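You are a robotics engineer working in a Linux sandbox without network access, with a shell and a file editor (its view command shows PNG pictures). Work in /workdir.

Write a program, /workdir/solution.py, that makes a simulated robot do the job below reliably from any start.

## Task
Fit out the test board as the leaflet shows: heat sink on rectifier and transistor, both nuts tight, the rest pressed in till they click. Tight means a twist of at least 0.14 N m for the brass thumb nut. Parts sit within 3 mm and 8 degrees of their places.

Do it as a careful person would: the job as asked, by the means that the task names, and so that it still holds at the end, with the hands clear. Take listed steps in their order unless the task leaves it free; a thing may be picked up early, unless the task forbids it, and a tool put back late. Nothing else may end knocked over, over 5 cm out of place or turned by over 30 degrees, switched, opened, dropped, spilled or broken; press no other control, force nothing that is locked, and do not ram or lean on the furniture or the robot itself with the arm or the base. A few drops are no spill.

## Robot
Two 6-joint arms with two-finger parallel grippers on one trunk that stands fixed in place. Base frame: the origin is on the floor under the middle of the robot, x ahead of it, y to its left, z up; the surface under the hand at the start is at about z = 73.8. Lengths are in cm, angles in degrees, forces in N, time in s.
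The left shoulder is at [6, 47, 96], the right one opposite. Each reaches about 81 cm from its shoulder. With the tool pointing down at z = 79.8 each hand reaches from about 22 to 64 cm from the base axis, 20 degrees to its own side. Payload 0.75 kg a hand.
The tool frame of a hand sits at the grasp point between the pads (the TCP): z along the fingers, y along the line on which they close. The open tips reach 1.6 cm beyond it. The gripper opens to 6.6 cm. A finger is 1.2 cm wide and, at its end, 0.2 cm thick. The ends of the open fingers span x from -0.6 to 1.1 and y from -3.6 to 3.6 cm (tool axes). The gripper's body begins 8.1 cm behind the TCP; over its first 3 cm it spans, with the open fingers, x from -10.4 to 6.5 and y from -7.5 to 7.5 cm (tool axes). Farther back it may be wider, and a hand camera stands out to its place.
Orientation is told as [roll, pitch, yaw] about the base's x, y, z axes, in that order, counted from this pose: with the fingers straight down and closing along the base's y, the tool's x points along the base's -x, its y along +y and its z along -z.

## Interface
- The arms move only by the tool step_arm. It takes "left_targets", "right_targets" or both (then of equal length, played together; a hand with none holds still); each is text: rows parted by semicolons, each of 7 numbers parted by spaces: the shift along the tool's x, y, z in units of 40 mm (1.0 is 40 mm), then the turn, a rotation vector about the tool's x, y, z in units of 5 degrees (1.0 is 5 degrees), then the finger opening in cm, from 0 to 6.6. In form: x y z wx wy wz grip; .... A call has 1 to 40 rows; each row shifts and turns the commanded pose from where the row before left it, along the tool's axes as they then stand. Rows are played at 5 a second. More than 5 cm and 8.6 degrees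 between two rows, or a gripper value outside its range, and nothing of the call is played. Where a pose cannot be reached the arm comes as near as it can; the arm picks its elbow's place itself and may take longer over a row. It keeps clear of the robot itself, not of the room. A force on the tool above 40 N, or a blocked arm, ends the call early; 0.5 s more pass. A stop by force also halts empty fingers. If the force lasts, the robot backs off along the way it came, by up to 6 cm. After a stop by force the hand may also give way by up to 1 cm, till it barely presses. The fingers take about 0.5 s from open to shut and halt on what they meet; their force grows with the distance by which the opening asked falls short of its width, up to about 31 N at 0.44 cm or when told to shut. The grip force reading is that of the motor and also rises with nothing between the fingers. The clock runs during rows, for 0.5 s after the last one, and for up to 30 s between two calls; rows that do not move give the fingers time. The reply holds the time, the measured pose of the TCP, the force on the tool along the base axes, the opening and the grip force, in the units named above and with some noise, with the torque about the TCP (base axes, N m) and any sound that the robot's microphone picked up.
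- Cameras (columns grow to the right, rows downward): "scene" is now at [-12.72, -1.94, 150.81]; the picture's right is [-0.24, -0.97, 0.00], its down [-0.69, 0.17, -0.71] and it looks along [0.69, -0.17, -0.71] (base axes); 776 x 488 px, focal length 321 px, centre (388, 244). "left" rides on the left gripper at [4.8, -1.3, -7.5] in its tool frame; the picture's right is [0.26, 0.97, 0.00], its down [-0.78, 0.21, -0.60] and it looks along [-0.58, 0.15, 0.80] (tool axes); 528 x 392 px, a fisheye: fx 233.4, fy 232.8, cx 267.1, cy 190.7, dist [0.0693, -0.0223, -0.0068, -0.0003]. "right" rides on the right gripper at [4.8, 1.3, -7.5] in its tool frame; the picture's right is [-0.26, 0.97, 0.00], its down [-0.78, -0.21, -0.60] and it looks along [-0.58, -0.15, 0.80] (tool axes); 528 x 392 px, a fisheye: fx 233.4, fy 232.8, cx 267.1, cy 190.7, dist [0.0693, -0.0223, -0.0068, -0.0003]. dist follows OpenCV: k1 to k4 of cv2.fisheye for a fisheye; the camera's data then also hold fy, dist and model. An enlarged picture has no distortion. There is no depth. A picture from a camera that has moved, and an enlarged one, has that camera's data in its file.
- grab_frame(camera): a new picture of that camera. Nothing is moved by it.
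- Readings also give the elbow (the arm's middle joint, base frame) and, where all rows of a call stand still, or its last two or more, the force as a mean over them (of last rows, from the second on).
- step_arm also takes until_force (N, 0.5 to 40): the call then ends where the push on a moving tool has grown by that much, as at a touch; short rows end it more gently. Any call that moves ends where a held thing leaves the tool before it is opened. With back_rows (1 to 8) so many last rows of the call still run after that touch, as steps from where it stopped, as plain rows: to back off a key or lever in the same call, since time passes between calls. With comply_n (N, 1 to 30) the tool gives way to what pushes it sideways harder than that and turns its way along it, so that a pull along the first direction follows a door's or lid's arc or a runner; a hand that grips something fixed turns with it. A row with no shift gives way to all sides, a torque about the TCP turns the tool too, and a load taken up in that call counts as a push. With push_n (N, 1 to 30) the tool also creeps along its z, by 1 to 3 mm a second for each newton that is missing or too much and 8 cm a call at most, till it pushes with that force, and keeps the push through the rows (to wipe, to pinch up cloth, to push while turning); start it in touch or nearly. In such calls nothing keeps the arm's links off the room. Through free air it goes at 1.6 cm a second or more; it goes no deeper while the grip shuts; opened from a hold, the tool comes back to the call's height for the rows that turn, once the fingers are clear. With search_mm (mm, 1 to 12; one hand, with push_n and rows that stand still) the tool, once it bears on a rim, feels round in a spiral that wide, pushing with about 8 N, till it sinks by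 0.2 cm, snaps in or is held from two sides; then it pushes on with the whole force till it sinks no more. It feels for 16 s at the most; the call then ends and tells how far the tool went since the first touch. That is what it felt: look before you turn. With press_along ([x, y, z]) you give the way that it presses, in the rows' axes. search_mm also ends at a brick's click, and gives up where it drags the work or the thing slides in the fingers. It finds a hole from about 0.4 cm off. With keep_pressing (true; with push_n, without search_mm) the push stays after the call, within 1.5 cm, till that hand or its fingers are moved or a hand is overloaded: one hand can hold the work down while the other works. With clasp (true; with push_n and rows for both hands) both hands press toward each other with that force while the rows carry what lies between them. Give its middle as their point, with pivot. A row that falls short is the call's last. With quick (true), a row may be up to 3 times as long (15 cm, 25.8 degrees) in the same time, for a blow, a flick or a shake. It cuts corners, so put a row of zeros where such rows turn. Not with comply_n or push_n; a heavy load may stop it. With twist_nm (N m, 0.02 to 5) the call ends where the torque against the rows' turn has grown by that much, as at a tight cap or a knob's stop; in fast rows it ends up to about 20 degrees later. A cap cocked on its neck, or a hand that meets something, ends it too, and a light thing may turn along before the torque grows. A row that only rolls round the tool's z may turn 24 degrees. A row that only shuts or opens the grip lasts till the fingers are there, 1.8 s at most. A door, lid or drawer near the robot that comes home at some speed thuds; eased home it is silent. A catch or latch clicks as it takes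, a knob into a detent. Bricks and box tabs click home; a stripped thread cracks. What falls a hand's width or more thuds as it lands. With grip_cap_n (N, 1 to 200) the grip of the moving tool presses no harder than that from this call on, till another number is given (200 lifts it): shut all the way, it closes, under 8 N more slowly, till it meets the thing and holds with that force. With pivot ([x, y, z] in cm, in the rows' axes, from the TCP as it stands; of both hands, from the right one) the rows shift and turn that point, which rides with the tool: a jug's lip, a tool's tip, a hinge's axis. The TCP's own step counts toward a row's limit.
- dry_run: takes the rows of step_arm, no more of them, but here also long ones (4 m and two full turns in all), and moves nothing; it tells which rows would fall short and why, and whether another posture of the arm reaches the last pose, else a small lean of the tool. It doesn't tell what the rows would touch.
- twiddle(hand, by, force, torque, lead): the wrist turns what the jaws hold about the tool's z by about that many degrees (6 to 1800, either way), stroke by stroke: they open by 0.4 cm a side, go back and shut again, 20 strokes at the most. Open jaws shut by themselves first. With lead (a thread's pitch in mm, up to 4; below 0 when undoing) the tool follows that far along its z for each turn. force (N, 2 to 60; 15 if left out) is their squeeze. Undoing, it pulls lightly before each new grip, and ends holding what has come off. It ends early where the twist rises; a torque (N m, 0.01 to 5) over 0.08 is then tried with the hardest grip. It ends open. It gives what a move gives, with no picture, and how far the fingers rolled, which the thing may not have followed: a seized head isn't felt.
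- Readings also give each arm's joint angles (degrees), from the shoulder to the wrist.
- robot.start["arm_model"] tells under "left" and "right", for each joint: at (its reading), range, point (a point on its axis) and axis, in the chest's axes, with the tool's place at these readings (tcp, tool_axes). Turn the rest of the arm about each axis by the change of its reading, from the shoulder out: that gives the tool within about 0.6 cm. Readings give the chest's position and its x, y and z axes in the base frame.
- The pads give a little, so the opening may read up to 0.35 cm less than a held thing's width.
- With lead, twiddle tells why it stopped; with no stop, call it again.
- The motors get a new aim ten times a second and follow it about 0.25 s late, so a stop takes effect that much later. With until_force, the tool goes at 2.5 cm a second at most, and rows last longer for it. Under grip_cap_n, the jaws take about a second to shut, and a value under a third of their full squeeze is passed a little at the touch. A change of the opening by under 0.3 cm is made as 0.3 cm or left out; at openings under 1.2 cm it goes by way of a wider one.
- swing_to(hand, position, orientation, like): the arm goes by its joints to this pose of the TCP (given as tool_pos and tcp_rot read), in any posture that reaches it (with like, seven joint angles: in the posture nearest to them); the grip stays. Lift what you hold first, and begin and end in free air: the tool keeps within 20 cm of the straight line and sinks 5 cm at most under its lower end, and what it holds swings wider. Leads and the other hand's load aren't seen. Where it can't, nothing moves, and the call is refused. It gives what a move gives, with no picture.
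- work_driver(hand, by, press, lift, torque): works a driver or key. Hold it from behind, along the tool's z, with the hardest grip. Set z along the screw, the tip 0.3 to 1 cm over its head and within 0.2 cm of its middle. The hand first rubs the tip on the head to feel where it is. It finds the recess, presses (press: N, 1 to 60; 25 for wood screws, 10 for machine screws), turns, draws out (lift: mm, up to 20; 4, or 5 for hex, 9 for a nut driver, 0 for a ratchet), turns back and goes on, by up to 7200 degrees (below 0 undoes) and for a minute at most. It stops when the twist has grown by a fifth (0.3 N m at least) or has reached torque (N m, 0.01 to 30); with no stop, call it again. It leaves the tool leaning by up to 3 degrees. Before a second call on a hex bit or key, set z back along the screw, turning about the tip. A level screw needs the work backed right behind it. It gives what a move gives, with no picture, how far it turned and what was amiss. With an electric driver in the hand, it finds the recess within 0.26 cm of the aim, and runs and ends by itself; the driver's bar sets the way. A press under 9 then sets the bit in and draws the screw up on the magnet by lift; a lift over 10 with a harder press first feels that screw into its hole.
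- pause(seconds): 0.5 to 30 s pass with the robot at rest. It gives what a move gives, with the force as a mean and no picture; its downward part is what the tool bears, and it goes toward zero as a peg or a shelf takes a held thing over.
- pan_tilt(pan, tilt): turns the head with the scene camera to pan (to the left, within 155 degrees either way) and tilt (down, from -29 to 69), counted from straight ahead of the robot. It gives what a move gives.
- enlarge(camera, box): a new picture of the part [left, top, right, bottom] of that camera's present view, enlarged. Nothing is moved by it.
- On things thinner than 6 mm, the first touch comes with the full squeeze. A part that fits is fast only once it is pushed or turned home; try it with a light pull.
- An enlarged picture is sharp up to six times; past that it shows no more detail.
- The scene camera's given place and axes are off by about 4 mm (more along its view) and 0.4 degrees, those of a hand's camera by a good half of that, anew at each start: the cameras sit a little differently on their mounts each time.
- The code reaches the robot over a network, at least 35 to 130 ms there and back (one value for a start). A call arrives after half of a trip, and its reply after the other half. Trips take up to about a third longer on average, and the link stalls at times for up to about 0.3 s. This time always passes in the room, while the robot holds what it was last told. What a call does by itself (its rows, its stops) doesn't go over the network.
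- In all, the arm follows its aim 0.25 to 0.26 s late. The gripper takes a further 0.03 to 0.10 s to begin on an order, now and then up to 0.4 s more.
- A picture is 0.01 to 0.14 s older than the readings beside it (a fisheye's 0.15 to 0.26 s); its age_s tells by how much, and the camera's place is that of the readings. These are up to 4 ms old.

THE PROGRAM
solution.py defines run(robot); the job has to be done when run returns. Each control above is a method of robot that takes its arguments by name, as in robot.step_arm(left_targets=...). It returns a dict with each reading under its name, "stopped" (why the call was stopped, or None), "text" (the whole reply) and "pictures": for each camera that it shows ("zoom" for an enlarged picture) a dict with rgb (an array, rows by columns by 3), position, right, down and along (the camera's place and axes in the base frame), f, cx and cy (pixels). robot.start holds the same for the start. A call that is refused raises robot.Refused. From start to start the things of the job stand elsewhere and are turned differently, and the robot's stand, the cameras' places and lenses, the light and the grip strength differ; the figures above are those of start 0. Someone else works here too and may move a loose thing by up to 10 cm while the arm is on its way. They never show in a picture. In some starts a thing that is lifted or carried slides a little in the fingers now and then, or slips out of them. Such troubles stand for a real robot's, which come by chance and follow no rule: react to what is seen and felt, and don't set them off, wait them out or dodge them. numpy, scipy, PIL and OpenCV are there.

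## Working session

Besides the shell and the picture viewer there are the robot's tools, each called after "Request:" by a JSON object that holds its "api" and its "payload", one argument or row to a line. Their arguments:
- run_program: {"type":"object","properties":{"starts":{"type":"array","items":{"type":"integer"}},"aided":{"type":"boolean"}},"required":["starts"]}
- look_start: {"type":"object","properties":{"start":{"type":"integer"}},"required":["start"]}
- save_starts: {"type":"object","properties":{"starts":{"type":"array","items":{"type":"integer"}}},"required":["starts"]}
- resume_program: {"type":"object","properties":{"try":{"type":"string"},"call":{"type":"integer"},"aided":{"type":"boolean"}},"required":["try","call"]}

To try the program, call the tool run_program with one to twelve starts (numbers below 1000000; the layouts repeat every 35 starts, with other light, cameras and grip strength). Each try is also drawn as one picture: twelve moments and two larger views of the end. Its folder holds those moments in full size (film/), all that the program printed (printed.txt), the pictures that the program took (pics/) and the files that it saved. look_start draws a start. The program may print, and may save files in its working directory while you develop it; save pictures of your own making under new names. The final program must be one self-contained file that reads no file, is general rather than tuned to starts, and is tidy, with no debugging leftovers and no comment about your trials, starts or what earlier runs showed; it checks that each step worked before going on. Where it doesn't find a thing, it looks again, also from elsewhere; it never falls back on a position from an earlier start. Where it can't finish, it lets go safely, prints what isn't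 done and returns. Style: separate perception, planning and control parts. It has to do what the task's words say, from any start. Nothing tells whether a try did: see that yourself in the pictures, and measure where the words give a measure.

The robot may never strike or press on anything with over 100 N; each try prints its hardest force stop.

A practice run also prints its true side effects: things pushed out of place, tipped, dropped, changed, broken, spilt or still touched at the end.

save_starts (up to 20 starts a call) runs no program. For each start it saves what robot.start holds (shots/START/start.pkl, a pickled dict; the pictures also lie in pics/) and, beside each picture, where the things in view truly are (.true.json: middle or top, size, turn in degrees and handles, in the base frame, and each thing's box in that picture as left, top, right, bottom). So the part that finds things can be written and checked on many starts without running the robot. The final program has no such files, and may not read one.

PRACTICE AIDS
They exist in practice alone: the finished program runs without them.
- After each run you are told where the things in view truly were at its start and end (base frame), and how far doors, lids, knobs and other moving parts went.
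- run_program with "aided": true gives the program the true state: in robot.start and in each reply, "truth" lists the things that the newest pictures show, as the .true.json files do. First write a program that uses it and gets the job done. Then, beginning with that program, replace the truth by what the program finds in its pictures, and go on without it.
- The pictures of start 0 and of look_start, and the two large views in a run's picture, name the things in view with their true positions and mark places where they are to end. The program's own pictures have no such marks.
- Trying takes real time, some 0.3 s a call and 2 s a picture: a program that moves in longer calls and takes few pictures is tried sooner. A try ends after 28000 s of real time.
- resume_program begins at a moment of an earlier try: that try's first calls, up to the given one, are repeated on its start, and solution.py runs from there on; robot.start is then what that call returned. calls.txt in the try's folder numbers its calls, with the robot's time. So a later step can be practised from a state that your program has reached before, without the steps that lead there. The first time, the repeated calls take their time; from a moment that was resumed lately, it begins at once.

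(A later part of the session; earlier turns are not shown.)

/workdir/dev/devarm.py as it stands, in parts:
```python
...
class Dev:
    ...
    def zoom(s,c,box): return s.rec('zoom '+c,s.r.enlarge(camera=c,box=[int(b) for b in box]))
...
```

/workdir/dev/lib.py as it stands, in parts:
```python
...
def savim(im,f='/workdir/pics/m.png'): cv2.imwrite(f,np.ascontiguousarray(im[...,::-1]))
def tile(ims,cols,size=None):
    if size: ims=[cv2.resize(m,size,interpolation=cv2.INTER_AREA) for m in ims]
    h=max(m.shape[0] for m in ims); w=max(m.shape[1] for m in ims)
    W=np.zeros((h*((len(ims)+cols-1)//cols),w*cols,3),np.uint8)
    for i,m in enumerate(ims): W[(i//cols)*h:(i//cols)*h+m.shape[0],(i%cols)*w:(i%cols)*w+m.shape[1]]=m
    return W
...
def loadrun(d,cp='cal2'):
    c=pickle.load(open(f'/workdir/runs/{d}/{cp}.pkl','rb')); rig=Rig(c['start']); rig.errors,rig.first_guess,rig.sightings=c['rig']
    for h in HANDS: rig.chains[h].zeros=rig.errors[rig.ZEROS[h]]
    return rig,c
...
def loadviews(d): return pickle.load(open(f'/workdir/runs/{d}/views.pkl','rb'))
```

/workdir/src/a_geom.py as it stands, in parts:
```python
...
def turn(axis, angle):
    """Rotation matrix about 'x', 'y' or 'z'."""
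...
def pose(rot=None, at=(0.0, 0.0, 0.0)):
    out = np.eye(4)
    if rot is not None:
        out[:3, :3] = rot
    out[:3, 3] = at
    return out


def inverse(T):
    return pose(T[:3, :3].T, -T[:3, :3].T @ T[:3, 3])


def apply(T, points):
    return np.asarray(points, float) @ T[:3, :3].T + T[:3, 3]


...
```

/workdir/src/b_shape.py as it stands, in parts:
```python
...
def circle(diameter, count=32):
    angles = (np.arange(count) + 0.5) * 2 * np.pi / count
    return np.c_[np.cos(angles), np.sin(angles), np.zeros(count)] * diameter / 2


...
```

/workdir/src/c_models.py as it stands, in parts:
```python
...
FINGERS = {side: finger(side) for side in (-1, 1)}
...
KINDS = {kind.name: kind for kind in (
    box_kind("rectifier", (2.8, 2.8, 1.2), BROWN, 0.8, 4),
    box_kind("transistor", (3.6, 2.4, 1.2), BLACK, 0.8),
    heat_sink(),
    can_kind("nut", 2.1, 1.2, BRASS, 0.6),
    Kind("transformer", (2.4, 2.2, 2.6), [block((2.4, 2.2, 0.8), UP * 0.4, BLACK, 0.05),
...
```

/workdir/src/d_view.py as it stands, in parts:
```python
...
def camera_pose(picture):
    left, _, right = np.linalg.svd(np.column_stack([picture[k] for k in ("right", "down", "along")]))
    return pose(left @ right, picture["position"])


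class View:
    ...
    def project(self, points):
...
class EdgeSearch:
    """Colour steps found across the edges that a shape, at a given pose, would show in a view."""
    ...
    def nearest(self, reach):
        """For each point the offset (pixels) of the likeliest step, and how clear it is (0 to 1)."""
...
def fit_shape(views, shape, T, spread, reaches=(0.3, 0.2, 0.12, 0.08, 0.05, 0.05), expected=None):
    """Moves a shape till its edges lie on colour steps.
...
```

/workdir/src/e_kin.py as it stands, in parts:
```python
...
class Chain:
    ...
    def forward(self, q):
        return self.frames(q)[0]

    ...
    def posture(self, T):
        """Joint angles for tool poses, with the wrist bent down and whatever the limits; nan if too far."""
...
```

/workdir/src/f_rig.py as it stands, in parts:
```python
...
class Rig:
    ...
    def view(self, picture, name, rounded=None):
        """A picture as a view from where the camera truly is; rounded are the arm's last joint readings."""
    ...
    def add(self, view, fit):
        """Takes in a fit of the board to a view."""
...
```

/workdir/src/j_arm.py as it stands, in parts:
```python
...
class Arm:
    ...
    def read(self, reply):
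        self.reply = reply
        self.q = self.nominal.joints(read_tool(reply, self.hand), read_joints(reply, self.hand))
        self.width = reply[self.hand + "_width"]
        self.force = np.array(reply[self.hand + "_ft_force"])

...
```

Request:
{"api": "resume_program", "payload": {
  "try": "runs/012_start14",
  "call": 38,
  "aided": true
}}

```text
start 14: the program crashed; ended at 297 s after 75 calls; force stops 0; side effects: none; picture: runs/017_start14/film.png
truly, at the start (base frame, cm): bridge rectifier middle [28.7, -30.6, 74.4], turned 1.0 degrees; power transistor middle [39.7, 23.4, 74.4], turned -58.0 degrees; long heat sink middle [29.3, -8.2, 75.0], turned -107.0 degrees; choke coil middle [41.0, -36.5, 74.7], turned -5.0 degrees; black box capacitor middle [36.7, -14.9, 74.6], turned 19.0 degrees; black box capacitor middle [24.0, 24.5, 74.6], turned -116.0 degrees; grey box capacitor middle [34.9, -29.0, 74.9], turned 171.0 degrees; small transformer middle [30.4, -21.1, 75.1], turned 116.0 degrees; yellow box capacitor middle [36.0, 17.7, 74.4], turned 108.0 degrees; plug-in relay middle [28.2, -45.4, 74.5], turned 35.0 degrees; blue can capacitor middle [31.1, 26.3, 74.6], turned 51.0 degrees; blue can capacitor middle [43.7, -19.3, 74.6], turned -171.0 degrees; purple can capacitor middle [32.0, 13.7, 74.4], turned 118.0 degrees; fuse carrier middle [46.6, -41.6, 74.1], turned -107.0 degrees; control card middle [35.7, -46.5, 73.9], turned -59.0 degrees; round buzzer middle [35.2, -24.6, 74.5], turned 2.0 degrees
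truly, at the end (base frame, cm): bridge rectifier middle [49.7, 5.6, 76.4], turned 92.0 degrees; power transistor middle [49.3, 1.2, 76.2], turned -89.0 degrees; long heat sink middle [29.3, -8.2, 75.0], turned -107.0 degrees; choke coil middle [41.0, -36.5, 74.7], turned -5.0 degrees; black box capacitor middle [36.7, -14.9, 74.6], turned 19.0 degrees; black box capacitor middle [24.0, 24.5, 74.6], turned -116.0 degrees; grey box capacitor middle [34.9, -29.0, 74.9], turned 171.0 degrees; small transformer middle [30.4, -21.1, 75.1], turned 116.0 degrees; yellow box capacitor middle [36.0, 17.7, 74.4], turned 108.0 degrees; plug-in relay middle [28.2, -45.4, 74.5], turned 35.0 degrees; blue can capacitor middle [31.1, 26.3, 74.6], turned 51.0 degrees; blue can capacitor middle [43.7, -19.3, 74.6], turned -171.0 degrees; purple can capacitor middle [32.0, 13.7, 74.4], turned 118.0 degrees; fuse carrier middle [46.6, -41.6, 74.1], turned -107.0 degrees; control card middle [35.7, -46.5, 73.9], turned -59.0 degrees; round buzzer middle [35.2, -24.6, 74.5], turned 2.0 degrees
.18 -0.24 -0.23  0.01] 
   peck [-0.1  0. ] hover [-0.04  0.11  0.65] end [-0.1   0.1   0.03  0.06  0.02 -0.07] IN
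   peck [0.1 0. ] hover [ 0.11 -0.05  0.82] end [ 0.02  0.12  0.14  0.14  0.34 -0.22] IN
   peck [0.2 0. ] hover [0.3  0.08 0.7 ] end [ 0.09  0.04  0.21  0.04  0.2  -0.1 ] 
   peck [0.3 0. ] hover [ 0.32 -0.03  0.92] end [ 0.31 -0.02  0.26 -0.05 -0.03 -0.13] 
   peck [ 0.  -0.3] hover [-0.   -0.16  0.4 ] end [ 0.01 -0.33  0.42 -0.14  0.02 -0.24] 
   peck [ 0.  -0.2] hover [-0.03 -0.2   0.79] end [ 0.   -0.02  0.16  0.12  0.04  0.07] IN
   peck [ 0.  -0.1] hover [-0.02  0.03  1.1 ] end [ 0.02 -0.14  0.21 -0.14  0.09 -0.02] 
   peck [0.  0.1] hover [0.14 0.03 0.77] end [ 0.01  0.03  0.18 -0.26 -0.1   0.15] 
   peck [0.  0.2] hover [0.06 0.27 0.63] end [-0.    0.18  0.13 -0.02  0.07 -0.  ] IN
   peck [0.  0.3] hover [-0.17  0.27  0.79] end [ 0.05  0.33  0.21 -0.05  0.08  0.06] 
  in hand [ 0.    0.01  0.02  0.5   0.47 -0.02] 0.94 7.6
  board [-0.03  0.01 -0.01  0.13 -0.2  -0.03] 0.97 18  part off [ 0.03  0.3   0.16 -0.65 -0.25  0.26]
   peck [0 0] hover [0.2  0.05 1.23] end [ 0.12  0.1   0.25  0.06 -0.07  0.05] 
   peck [0 0] hover [0.04 0.08 0.83] end [ 0.05 -0.06  0.34  0.02 -0.1  -0.16] 
   peck [0 0] hover [-0.02  0.05  0.79] end [-0.05 -0.04  0.18 -0.02  0.11 -0.09] 
   peck [0 0] hover [ 0.07 -0.    0.52] end [-0.   -0.03  0.43 -0.04 -0.1  -0.32] 
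   peck [0 0] hover [ 0.09 -0.05  0.89] end [-0.07  0.02  0.16  0.05  0.18 -0.23] 
   peck [0 0] hover [-0.06  0.05  0.89] end [-0.01  0.03  0.31  0.12  0.01 -0.2 ] 
  locate transistor [ 0.01  0.03 -0.11 -0.28 -0.76  0.67] 0.99
heat sink left True 1.62 lean 15 15 width 3.6
Traceback (most recent call last):
  File "solution.py", line 1275, in run
    h,rel,B,goal=b.bring(p,at,2.2 if big else 1.3,pl); a=b.arms[h]; G=B@goal
                 ~~~~~~~^^^^^^^^^^^^^^^^^^^^^^^^^^^^^
  File "solution.py", line 1247, in bring
    rel=s.pick(p,tr); s.tr=tr; goal=inverse(s.rig.board)@tr.end
  File "solution.py", line 1222, in pick
    s.travel(h,shifted(T,UP*up),opening=min(6.6,tr.width+1.0)); s.locate(h,p)
    ~~~~~~~~^^^^^^^^^^^^^^^^^^^^^^^^^^^^^^^^^^^^^^^^^^^^^^^^^^
  File "solution.py", line 1201, in travel
    assert np.isfinite(path).all()
           ~~~~~~~~~~~~~~~~~~~~~^^
AssertionError
```

```bash
cd /workdir; cat runs/017_start14/printed.txt | head -60
```

```text
rectifier right False 3.16 lean 5 5 width 2.8
  locate rectifier [ 0.2  -0.19 -0.15 -1.3   0.16  0.15] 0.98
  arrive [-0.25 -0.11  0.05] [-0.23  0.25 -0.01]
  width 2.7 2.8 32.9
  in hand [-0.1  -0.05 -0.19  0.06 -0.38 -0.05] 0.99 10.5
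rectifier left True 1.65 lean 10 10 width 2.8
  locate rectifier [ 0.18  0.06 -0.41 -0.02 -0.4   0.23] 0.76
  arrive [-0.05  0.1   0.12] [ 0.26  0.31 -0.08]
  width 2.7 2.8 33.7
  in hand [-0.03  0.04  0.    0.84 -0.09  0.19] 0.98 7.9
  in hand [-0.   -0.1  -0.    0.45  0.47  0.27] 0.93 9.6
  board [ 0.01  0.07 -0.02  0.1  -0.09  0.09] 0.94 15  part off [-0.09  0.16  1.39  0.49 -0.12  0.09]
   peck [0 0] hover [ 0.11 -0.24  0.94] end [-0.01  0.13  0.07  0.18  0.15 -0.04] IN
  locate rectifier [ 0.24  0.22  0.66  0.92  0.02 -0.23] 0.94
transistor left True 1.99 lean 20 20 width 2.4
  locate transistor [ 0.43 -0.31 -0.03 -0.04  0.3  -0.11] 0.98
  arrive [ 0.07 -0.12 -0.01] [-0.21 -0.22  0.12]
  width 2.28 2.4 33.1
  in hand [-0.07 -0.01 -0.04 -0.2   0.05  0.04] 0.99 8.6
  in hand [-0.05  0.01  0.1   0.54  0.57  0.1 ] 0.99 7.6
  board [-0.04 -0.01 -0.04  0.   -0.07 -0.02] 0.99 14  part off [-0.01  0.23  1.01 -0.06 -0.24 -0.02]
   peck [-0.3  0. ] hover [-0.16 -0.03  1.05] end [-0.12  0.08  0.12  0.06 -0.24  0.11] IN
   peck [-0.2  0. ] hover [-0.05 -0.38  0.92] end [-0.1  -0.05  0.18 -0.24 -0.23  0.01] 
   peck [-0.1  0. ] hover [-0.04  0.11  0.65] end [-0.1   0.1   0.03  0.06  0.02 -0.07] IN
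   peck [0.1 0. ] hover [ 0.11 -0.05  0.82] end [ 0.02  0.12  0.14  0.14  0.34 -0.22] IN
   peck [0.2 0. ] hover [0.3  0.08 0.7 ] end [ 0.09  0.04  0.21  0.04  0.2  -0.1 ] 
   peck [0.3 0. ] hover [ 0.32 -0.03  0.92] end [ 0.31 -0.02  0.26 -0.05 -0.03 -0.13] 
   peck [ 0.  -0.3] hover [-0.   -0.16  0.4 ] end [ 0.01 -0.33  0.42 -0.14  0.02 -0.24] 
   peck [ 0.  -0.2] hover [-0.03 -0.2   0.79] end [ 0.   -0.02  0.16  0.12  0.04  0.07] IN
   peck [ 0.  -0.1] hover [-0.02  0.03  1.1 ] end [ 0.02 -0.14  0.21 -0.14  0.09 -0.02] 
   peck [0.  0.1] hover [0.14 0.03 0.77] end [ 0.01  0.03  0.18 -0.26 -0.1   0.15] 
   peck [0.  0.2] hover [0.06 0.27 0.63] end [-0.    0.18  0.13 -0.02  0.07 -0.  ] IN
   peck [0.  0.3] hover [-0.17  0.27  0.79] end [ 0.05  0.33  0.21 -0.05  0.08  0.06] 
  in hand [ 0.    0.01  0.02  0.5   0.47 -0.02] 0.94 7.6
  board [-0.03  0.01 -0.01  0.13 -0.2  -0.03] 0.97 18  part off [ 0.03  0.3   0.16 -0.65 -0.25  0.26]
   peck [0 0] hover [0.2  0.05 1.23] end [ 0.12  0.1   0.25  0.06 -0.07  0.05] 
   peck [0 0] hover [0.04 0.08 0.83] end [ 0.05 -0.06  0.34  0.02 -0.1  -0.16] 
   peck [0 0] hover [-0.02  0.05  0.79] end [-0.05 -0.04  0.18 -0.02  0.11 -0.09] 
   peck [0 0] hover [ 0.07 -0.    0.52] end [-0.   -0.03  0.43 -0.04 -0.1  -0.32] 
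   peck [0 0] hover [ 0.09 -0.05  0.89] end [-0.07  0.02  0.16  0.05  0.18 -0.23] 
   peck [0 0] hover [-0.06  0.05  0.89] end [-0.01  0.03  0.31  0.12  0.01 -0.2 ] 
  locate transistor [ 0.01  0.03 -0.11 -0.28 -0.76  0.67] 0.99
heat sink left True 1.62 lean 15 15 width 3.6
Traceback (most recent call last):
  File "solution.py", line 1275, in run
    h,rel,B,goal=b.bring(p,at,2.2 if big else 1.3,pl); a=b.arms[h]; G=B@goal
                 ~~~~~~~^^^^^^^^^^^^^^^^^^^^^^^^^^^^^
  File "solution.py", line 1247, in bring
    rel=s.pick(p,tr); s.tr=tr; goal=inverse(s.rig.board)@tr.end
  File "solution.py", line 1222, in pick
    s.travel(h,shifted(T,UP*up),opening=min(6.6,tr.width+1.0)); s.locate(h,p)
    ~~~~~~~~^^^^^^^^^^^^^^^^^^^^^^^^^^^^^^^^^^^^^^^^^^^^^^^^^^
  File "solution.py", line 1201, in travel
    assert np.isfinite(path).all()
           ~~~~~~~~~~~~~~~~~~~~~^^
AssertionError
```

```bash
cd /workdir && ls runs/017_start14/pics/*.png; python3 - <<'E'
exec(open('/workdir/dev/lib.py').read())
fs=sorted(glob.glob('runs/017_start14/pics/*zoom.png'))
ims=[cv2.imread(f)[...,::-1] for f in fs[-10:-1]]
savim(tile(ims,3,(528,528)))
E
```

```text
runs/017_start14/pics/054_zoom.png
runs/017_start14/pics/057_zoom.png
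runs/017_start14/pics/062_zoom.png
runs/017_start14/pics/071_zoom.png
runs/017_start14/pics/076_zoom.png
runs/017_start14/pics/080_zoom.png
runs/017_start14/pics/086_zoom.png
runs/017_start14/pics/090_zoom.png
runs/017_start14/pics/094_zoom.png
runs/017_start14/pics/097_zoom.png
runs/017_start14/pics/126_zoom.png
runs/017_start14/pics/143_zoom.png
```

View /workdir/pics/m.png

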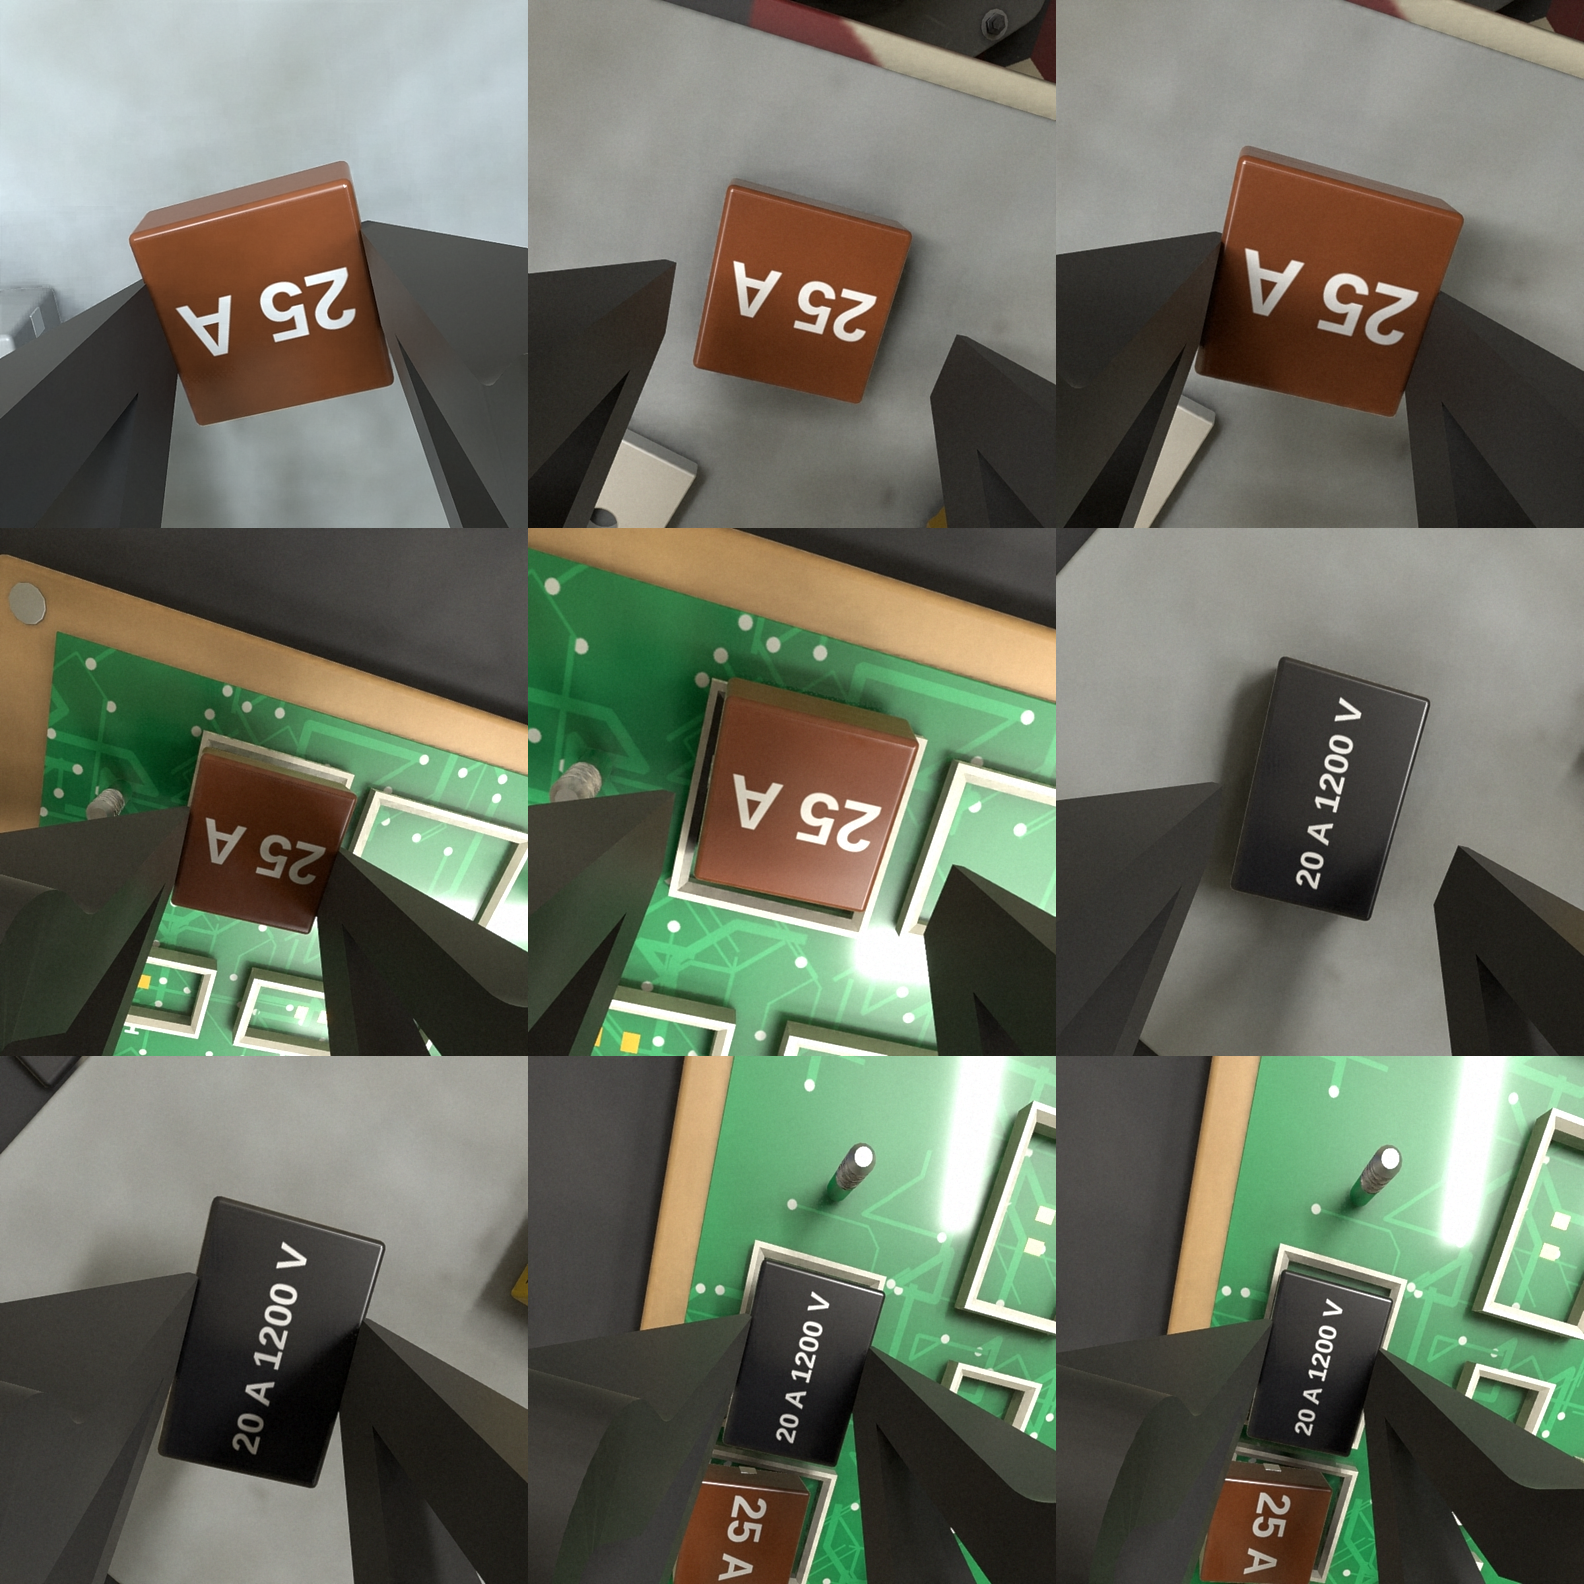

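```bash
cd /workdir && cat > /tmp/t.py <<'E'
exec(open('/workdir/dev/lib.py').read())
np.set_printoptions(precision=2)
rig,c=loadrun('012_start14'); k=KINDS['rectifier']
def load(n):
    j=json.load(open(f'runs/017_start14/pics/{n}_zoom.json')); j['rgb']=cv2.imread(f'runs/017_start14/pics/{n}_zoom.png')[...,::-1]; return j
ims=[]
for n,at,yaw,h in (('054',[28.9,-30.8,73.8],1,'right'),('057',[28.8,-30.9,76.3],1,'right'),('071',[26.1,0.1,73.8],0,'left'),('076',[26.1,0.1,76.3],0,'left')):
    pic=load(n); ch=rig.nominal[h]; tool=camera_pose(pic)@inverse(rig.mounts[h]); v=rig.view(pic,h,ch.posture(tool))
    T=rig.chains[h].forward(v.reading); v.blockers=[(T@pose(None,[0,s*(3.8 if at[2]<75 else 2.7)/2,0]),FINGERS[s],.12) for s in (1,-1)]
    res=[]
    for dx in (-.3,0,.3):
      for dy in (-.3,0,.3):
        for dz in (-.4,0,.4):
          f=fit_shape([v],k.shape,pose(turn('z',yaw),np.add(at,[dx,dy,dz])),[1,1,1,1,1,10]); res.append(f)
    res.sort(key=lambda f:-f.support); print(n,[(round(f.support,2),round(f.pose[2,3],2)) for f in res[::3]]); f=res[0]
    print(np.sqrt(np.diag(np.linalg.inv(f.information))))
    u=v.project(apply(f.pose,k.corners)); m=(u.min(0)+u.max(0))/2; hh=np.ptp(u,axis=0).max()*.55; sc=400/hh
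    im=cv2.warpAffine(np.ascontiguousarray(pic['rgb']),np.array([[sc,0,400-sc*m[0]],[0,sc,400-sc*m[1]]]),(800,800),flags=cv2.INTER_CUBIC)
    e=EdgeSearch(v,k.shape,f.pose,.05); o,cl=e.nearest(.05)
    for x,y in (e.pixels-m)*sc+400: cv2.circle(im,(int(x*16),int(y*16)),24,(0,255,0),-1,cv2.LINE_AA,4)
    for x,y in (e.pixels+o[:,None]*e.normals-m)*sc+400: cv2.circle(im,(int(x*16),int(y*16)),16,(0,0,255),-1,cv2.LINE_AA,4)
    ims.append(im)
savim(tile(ims,2))
E
python3 /tmp/t.py
```

```text
numpy/linalg/_linalg.py:2431: RuntimeWarning: invalid value encountered in det
  r = _umath_linalg.det(a, signature=signature)
Traceback (most recent call last):
  File "/tmp/t.py", line 8, in <module>
    pic=load(n); ch=rig.nominal[h]; tool=camera_pose(pic)@inverse(rig.mounts[h]); v=rig.view(pic,h,ch.posture(tool))
                                                                                    ~~~~~~~~^^^^^^^^^^^^^^^^^^^^^^^^
  File "/workdir/src/f_rig.py", line 55, in view
    reading = chain.joints(tool, chain.joints(tool, rounded))
                                 ~~~~~~~~~~~~^^^^^^^^^^^^^^^
  File "/workdir/src/e_kin.py", line 87, in joints
    miss = np.r_[difference(T, self.forward(rounded)) * weights, np.zeros(6)]
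                 ~~~~~~~~~~^^^^^^^^^^^^^^^^^^^^^^^^^^
  File "/workdir/src/a_geom.py", line 71, in difference
    return np.r_[goal[:3, 3] - T[:3, 3], to_rotvec(goal[:3, :3] @ T[:3, :3].T)]
                                         ~~~~~~~~~^^^^^^^^^^^^^^^^^^^^^^^^^^^^
  File "/workdir/src/a_geom.py", line 61, in to_rotvec
    return Rotation.from_matrix(rot).as_rotvec(degrees=True)
           ~~~~~~~~~~~~~~~~~~~~^^^^^
  File "scipy/spatial/transform/_rotation.pyx", line 1159, in scipy.spatial.transform._rotation.Rotation.from_matrix
numpy.linalg.LinAlgError: SVD did not converge
```

View /workdir/pics/m.png

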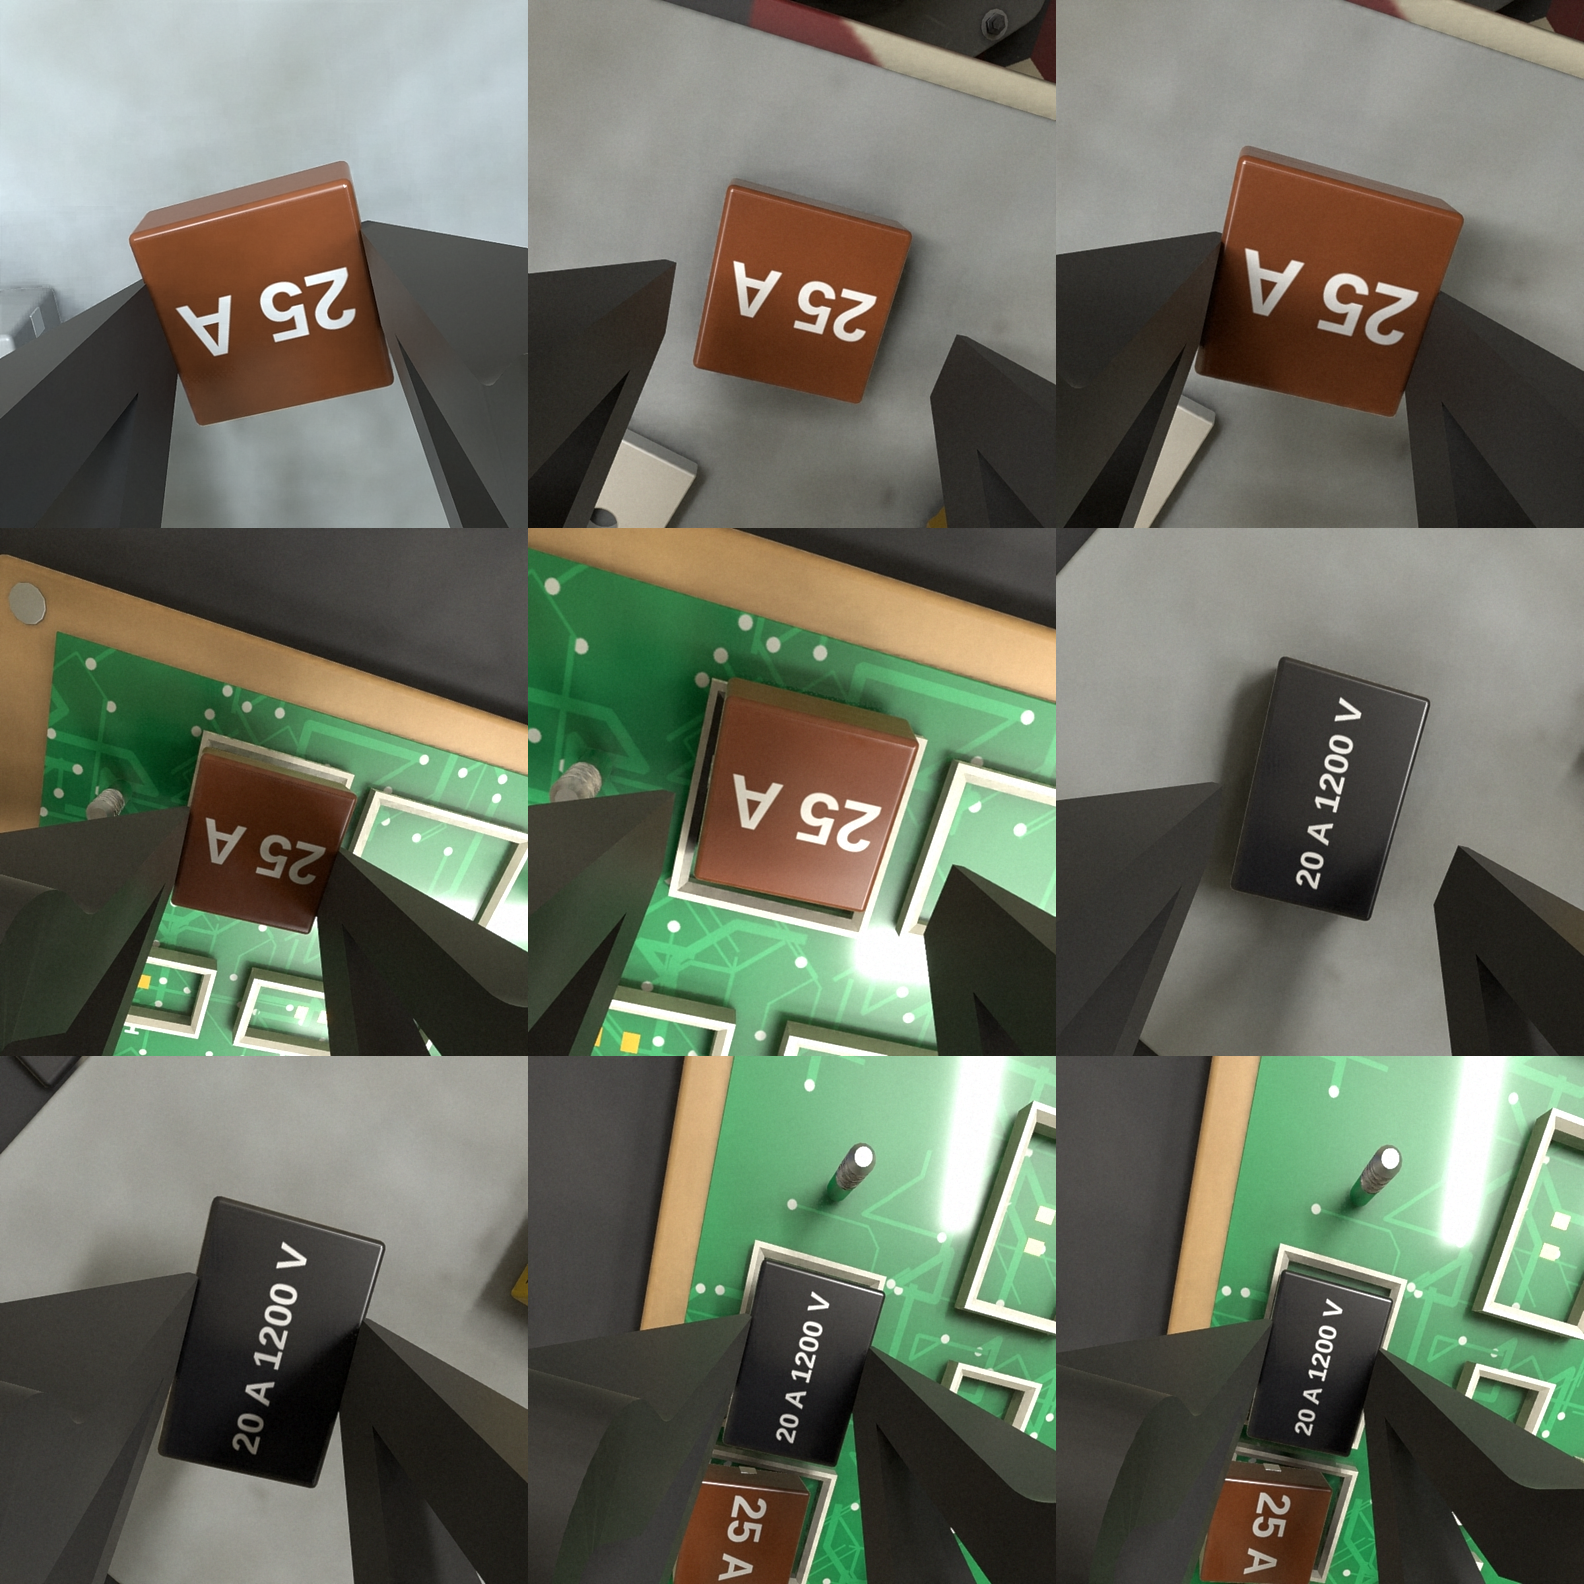

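```bash
cd /workdir && sed -i "s/('054',\[28.9/('057',[28.9/; s/('057',\[28.8/('062',[28.8/" /tmp/t.py && python3 /tmp/t.py
```

```text
057 [(np.float64(0.98), np.float64(73.73)), (np.float64(0.98), np.float64(73.66)), (np.float64(0.76), np.float64(73.76)), (np.float64(0.65), np.float64(73.66)), (np.float64(0.62), np.float64(73.71)), (np.float64(0.6), np.float64(73.7)), (np.float64(0.59), np.float64(73.67)), (np.float64(0.43), np.float64(72.33)), (np.float64(0.35), np.float64(73.47))]
[0.01 0.02 0.04 0.56 1.04 0.33]
062 [(np.float64(0.99), np.float64(76.42)), (np.float64(0.99), np.float64(76.43)), (np.float64(0.69), np.float64(76.42)), (np.float64(0.64), np.float64(77.2)), (np.float64(0.48), np.float64(76.13)), (np.float64(0.36), np.float64(76.4)), (np.float64(0.3), np.float64(76.42)), (np.float64(0.3), np.float64(76.42)), (np.float64(0.16), np.float64(75.67))]
[0.01 0.02 0.03 0.54 1.07 0.36]
071 [(np.float64(0.77), np.float64(73.35)), (np.float64(0.65), np.float64(73.34)), (np.float64(0.55), np.float64(73.33)), (np.float64(0.51), np.float64(73.34)), (np.float64(0.47), np.float64(73.33)), (np.float64(0.37), np.float64(74.1)), (np.float64(0.35), np.float64(74.09)), (np.float64(0.31), np.float64(74.74)), (np.float64(0.19), np.float64(73.71))]
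[0.01 0.02 0.08 1.65 2.48 0.43]
076 [(np.float64(0.71), np.float64(76.1)), (np.float64(0.66), np.float64(76.1)), (np.float64(0.62), np.float64(76.1)), (np.float64(0.58), np.float64(76.1)), (np.float64(0.56), np.float64(76.1)), (np.float64(0.52), np.float64(75.75)), (np.float64(0.35), np.float64(76.5)), (np.float64(0.32), np.float64(77.11)), (np.float64(0.18), np.float64(76.07))]
[0.01 0.02 0.03 2.04 0.59 0.55]
```

View /workdir/pics/m.png

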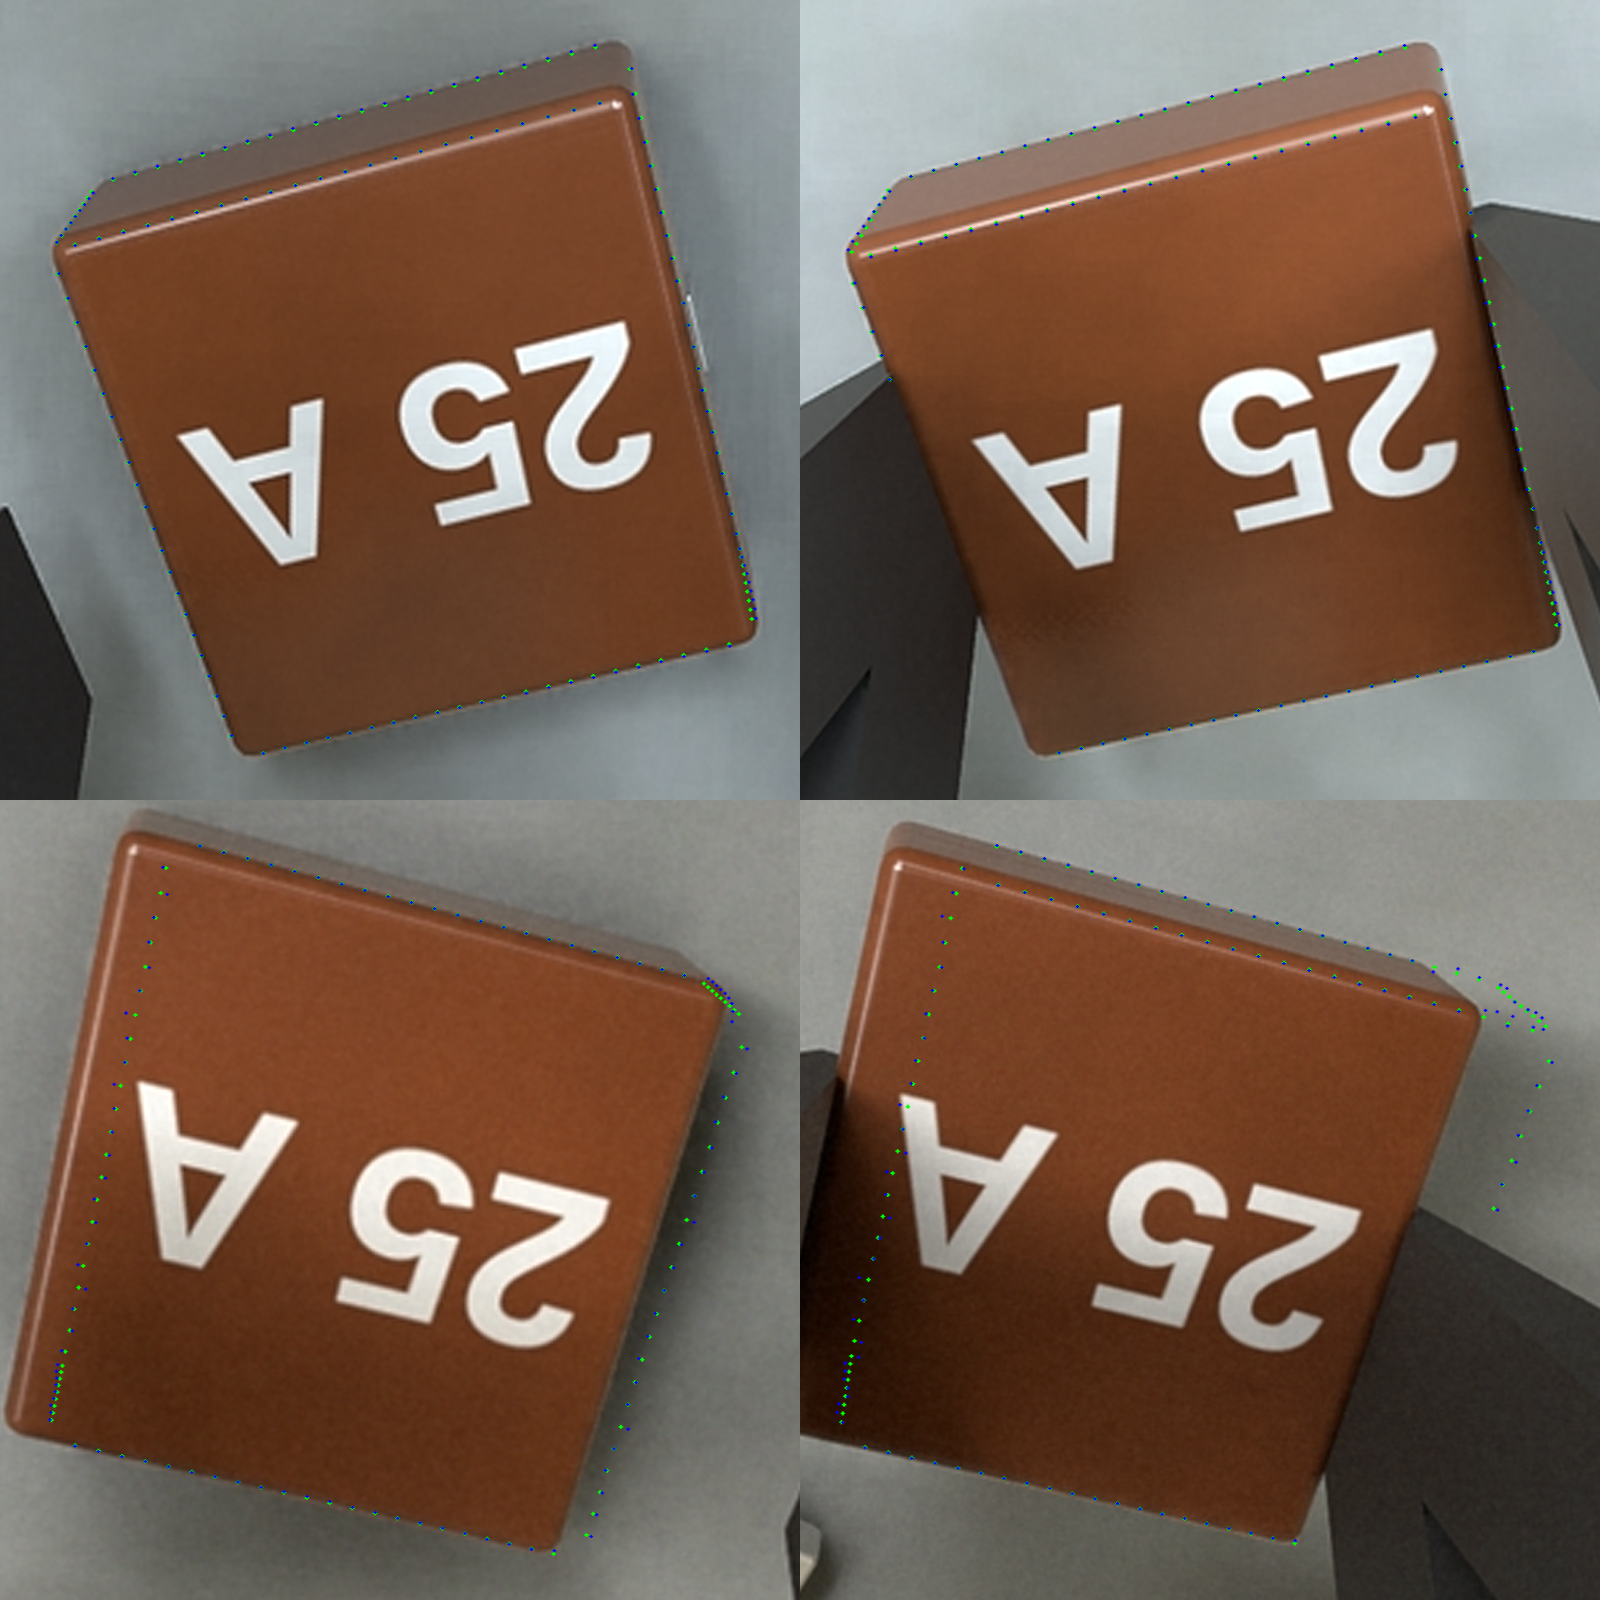

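```bash
cd /workdir && python3 - <<'E'
exec(open('/workdir/dev/lib.py').read())
ims=[]
for s in (10,2):
    ims+=[r[2]['rgb'] for r in loadviews(f'012_start{s}') if r[0]=='survey']
savim(tile(ims,2))
E
```

```text
(no output)
```

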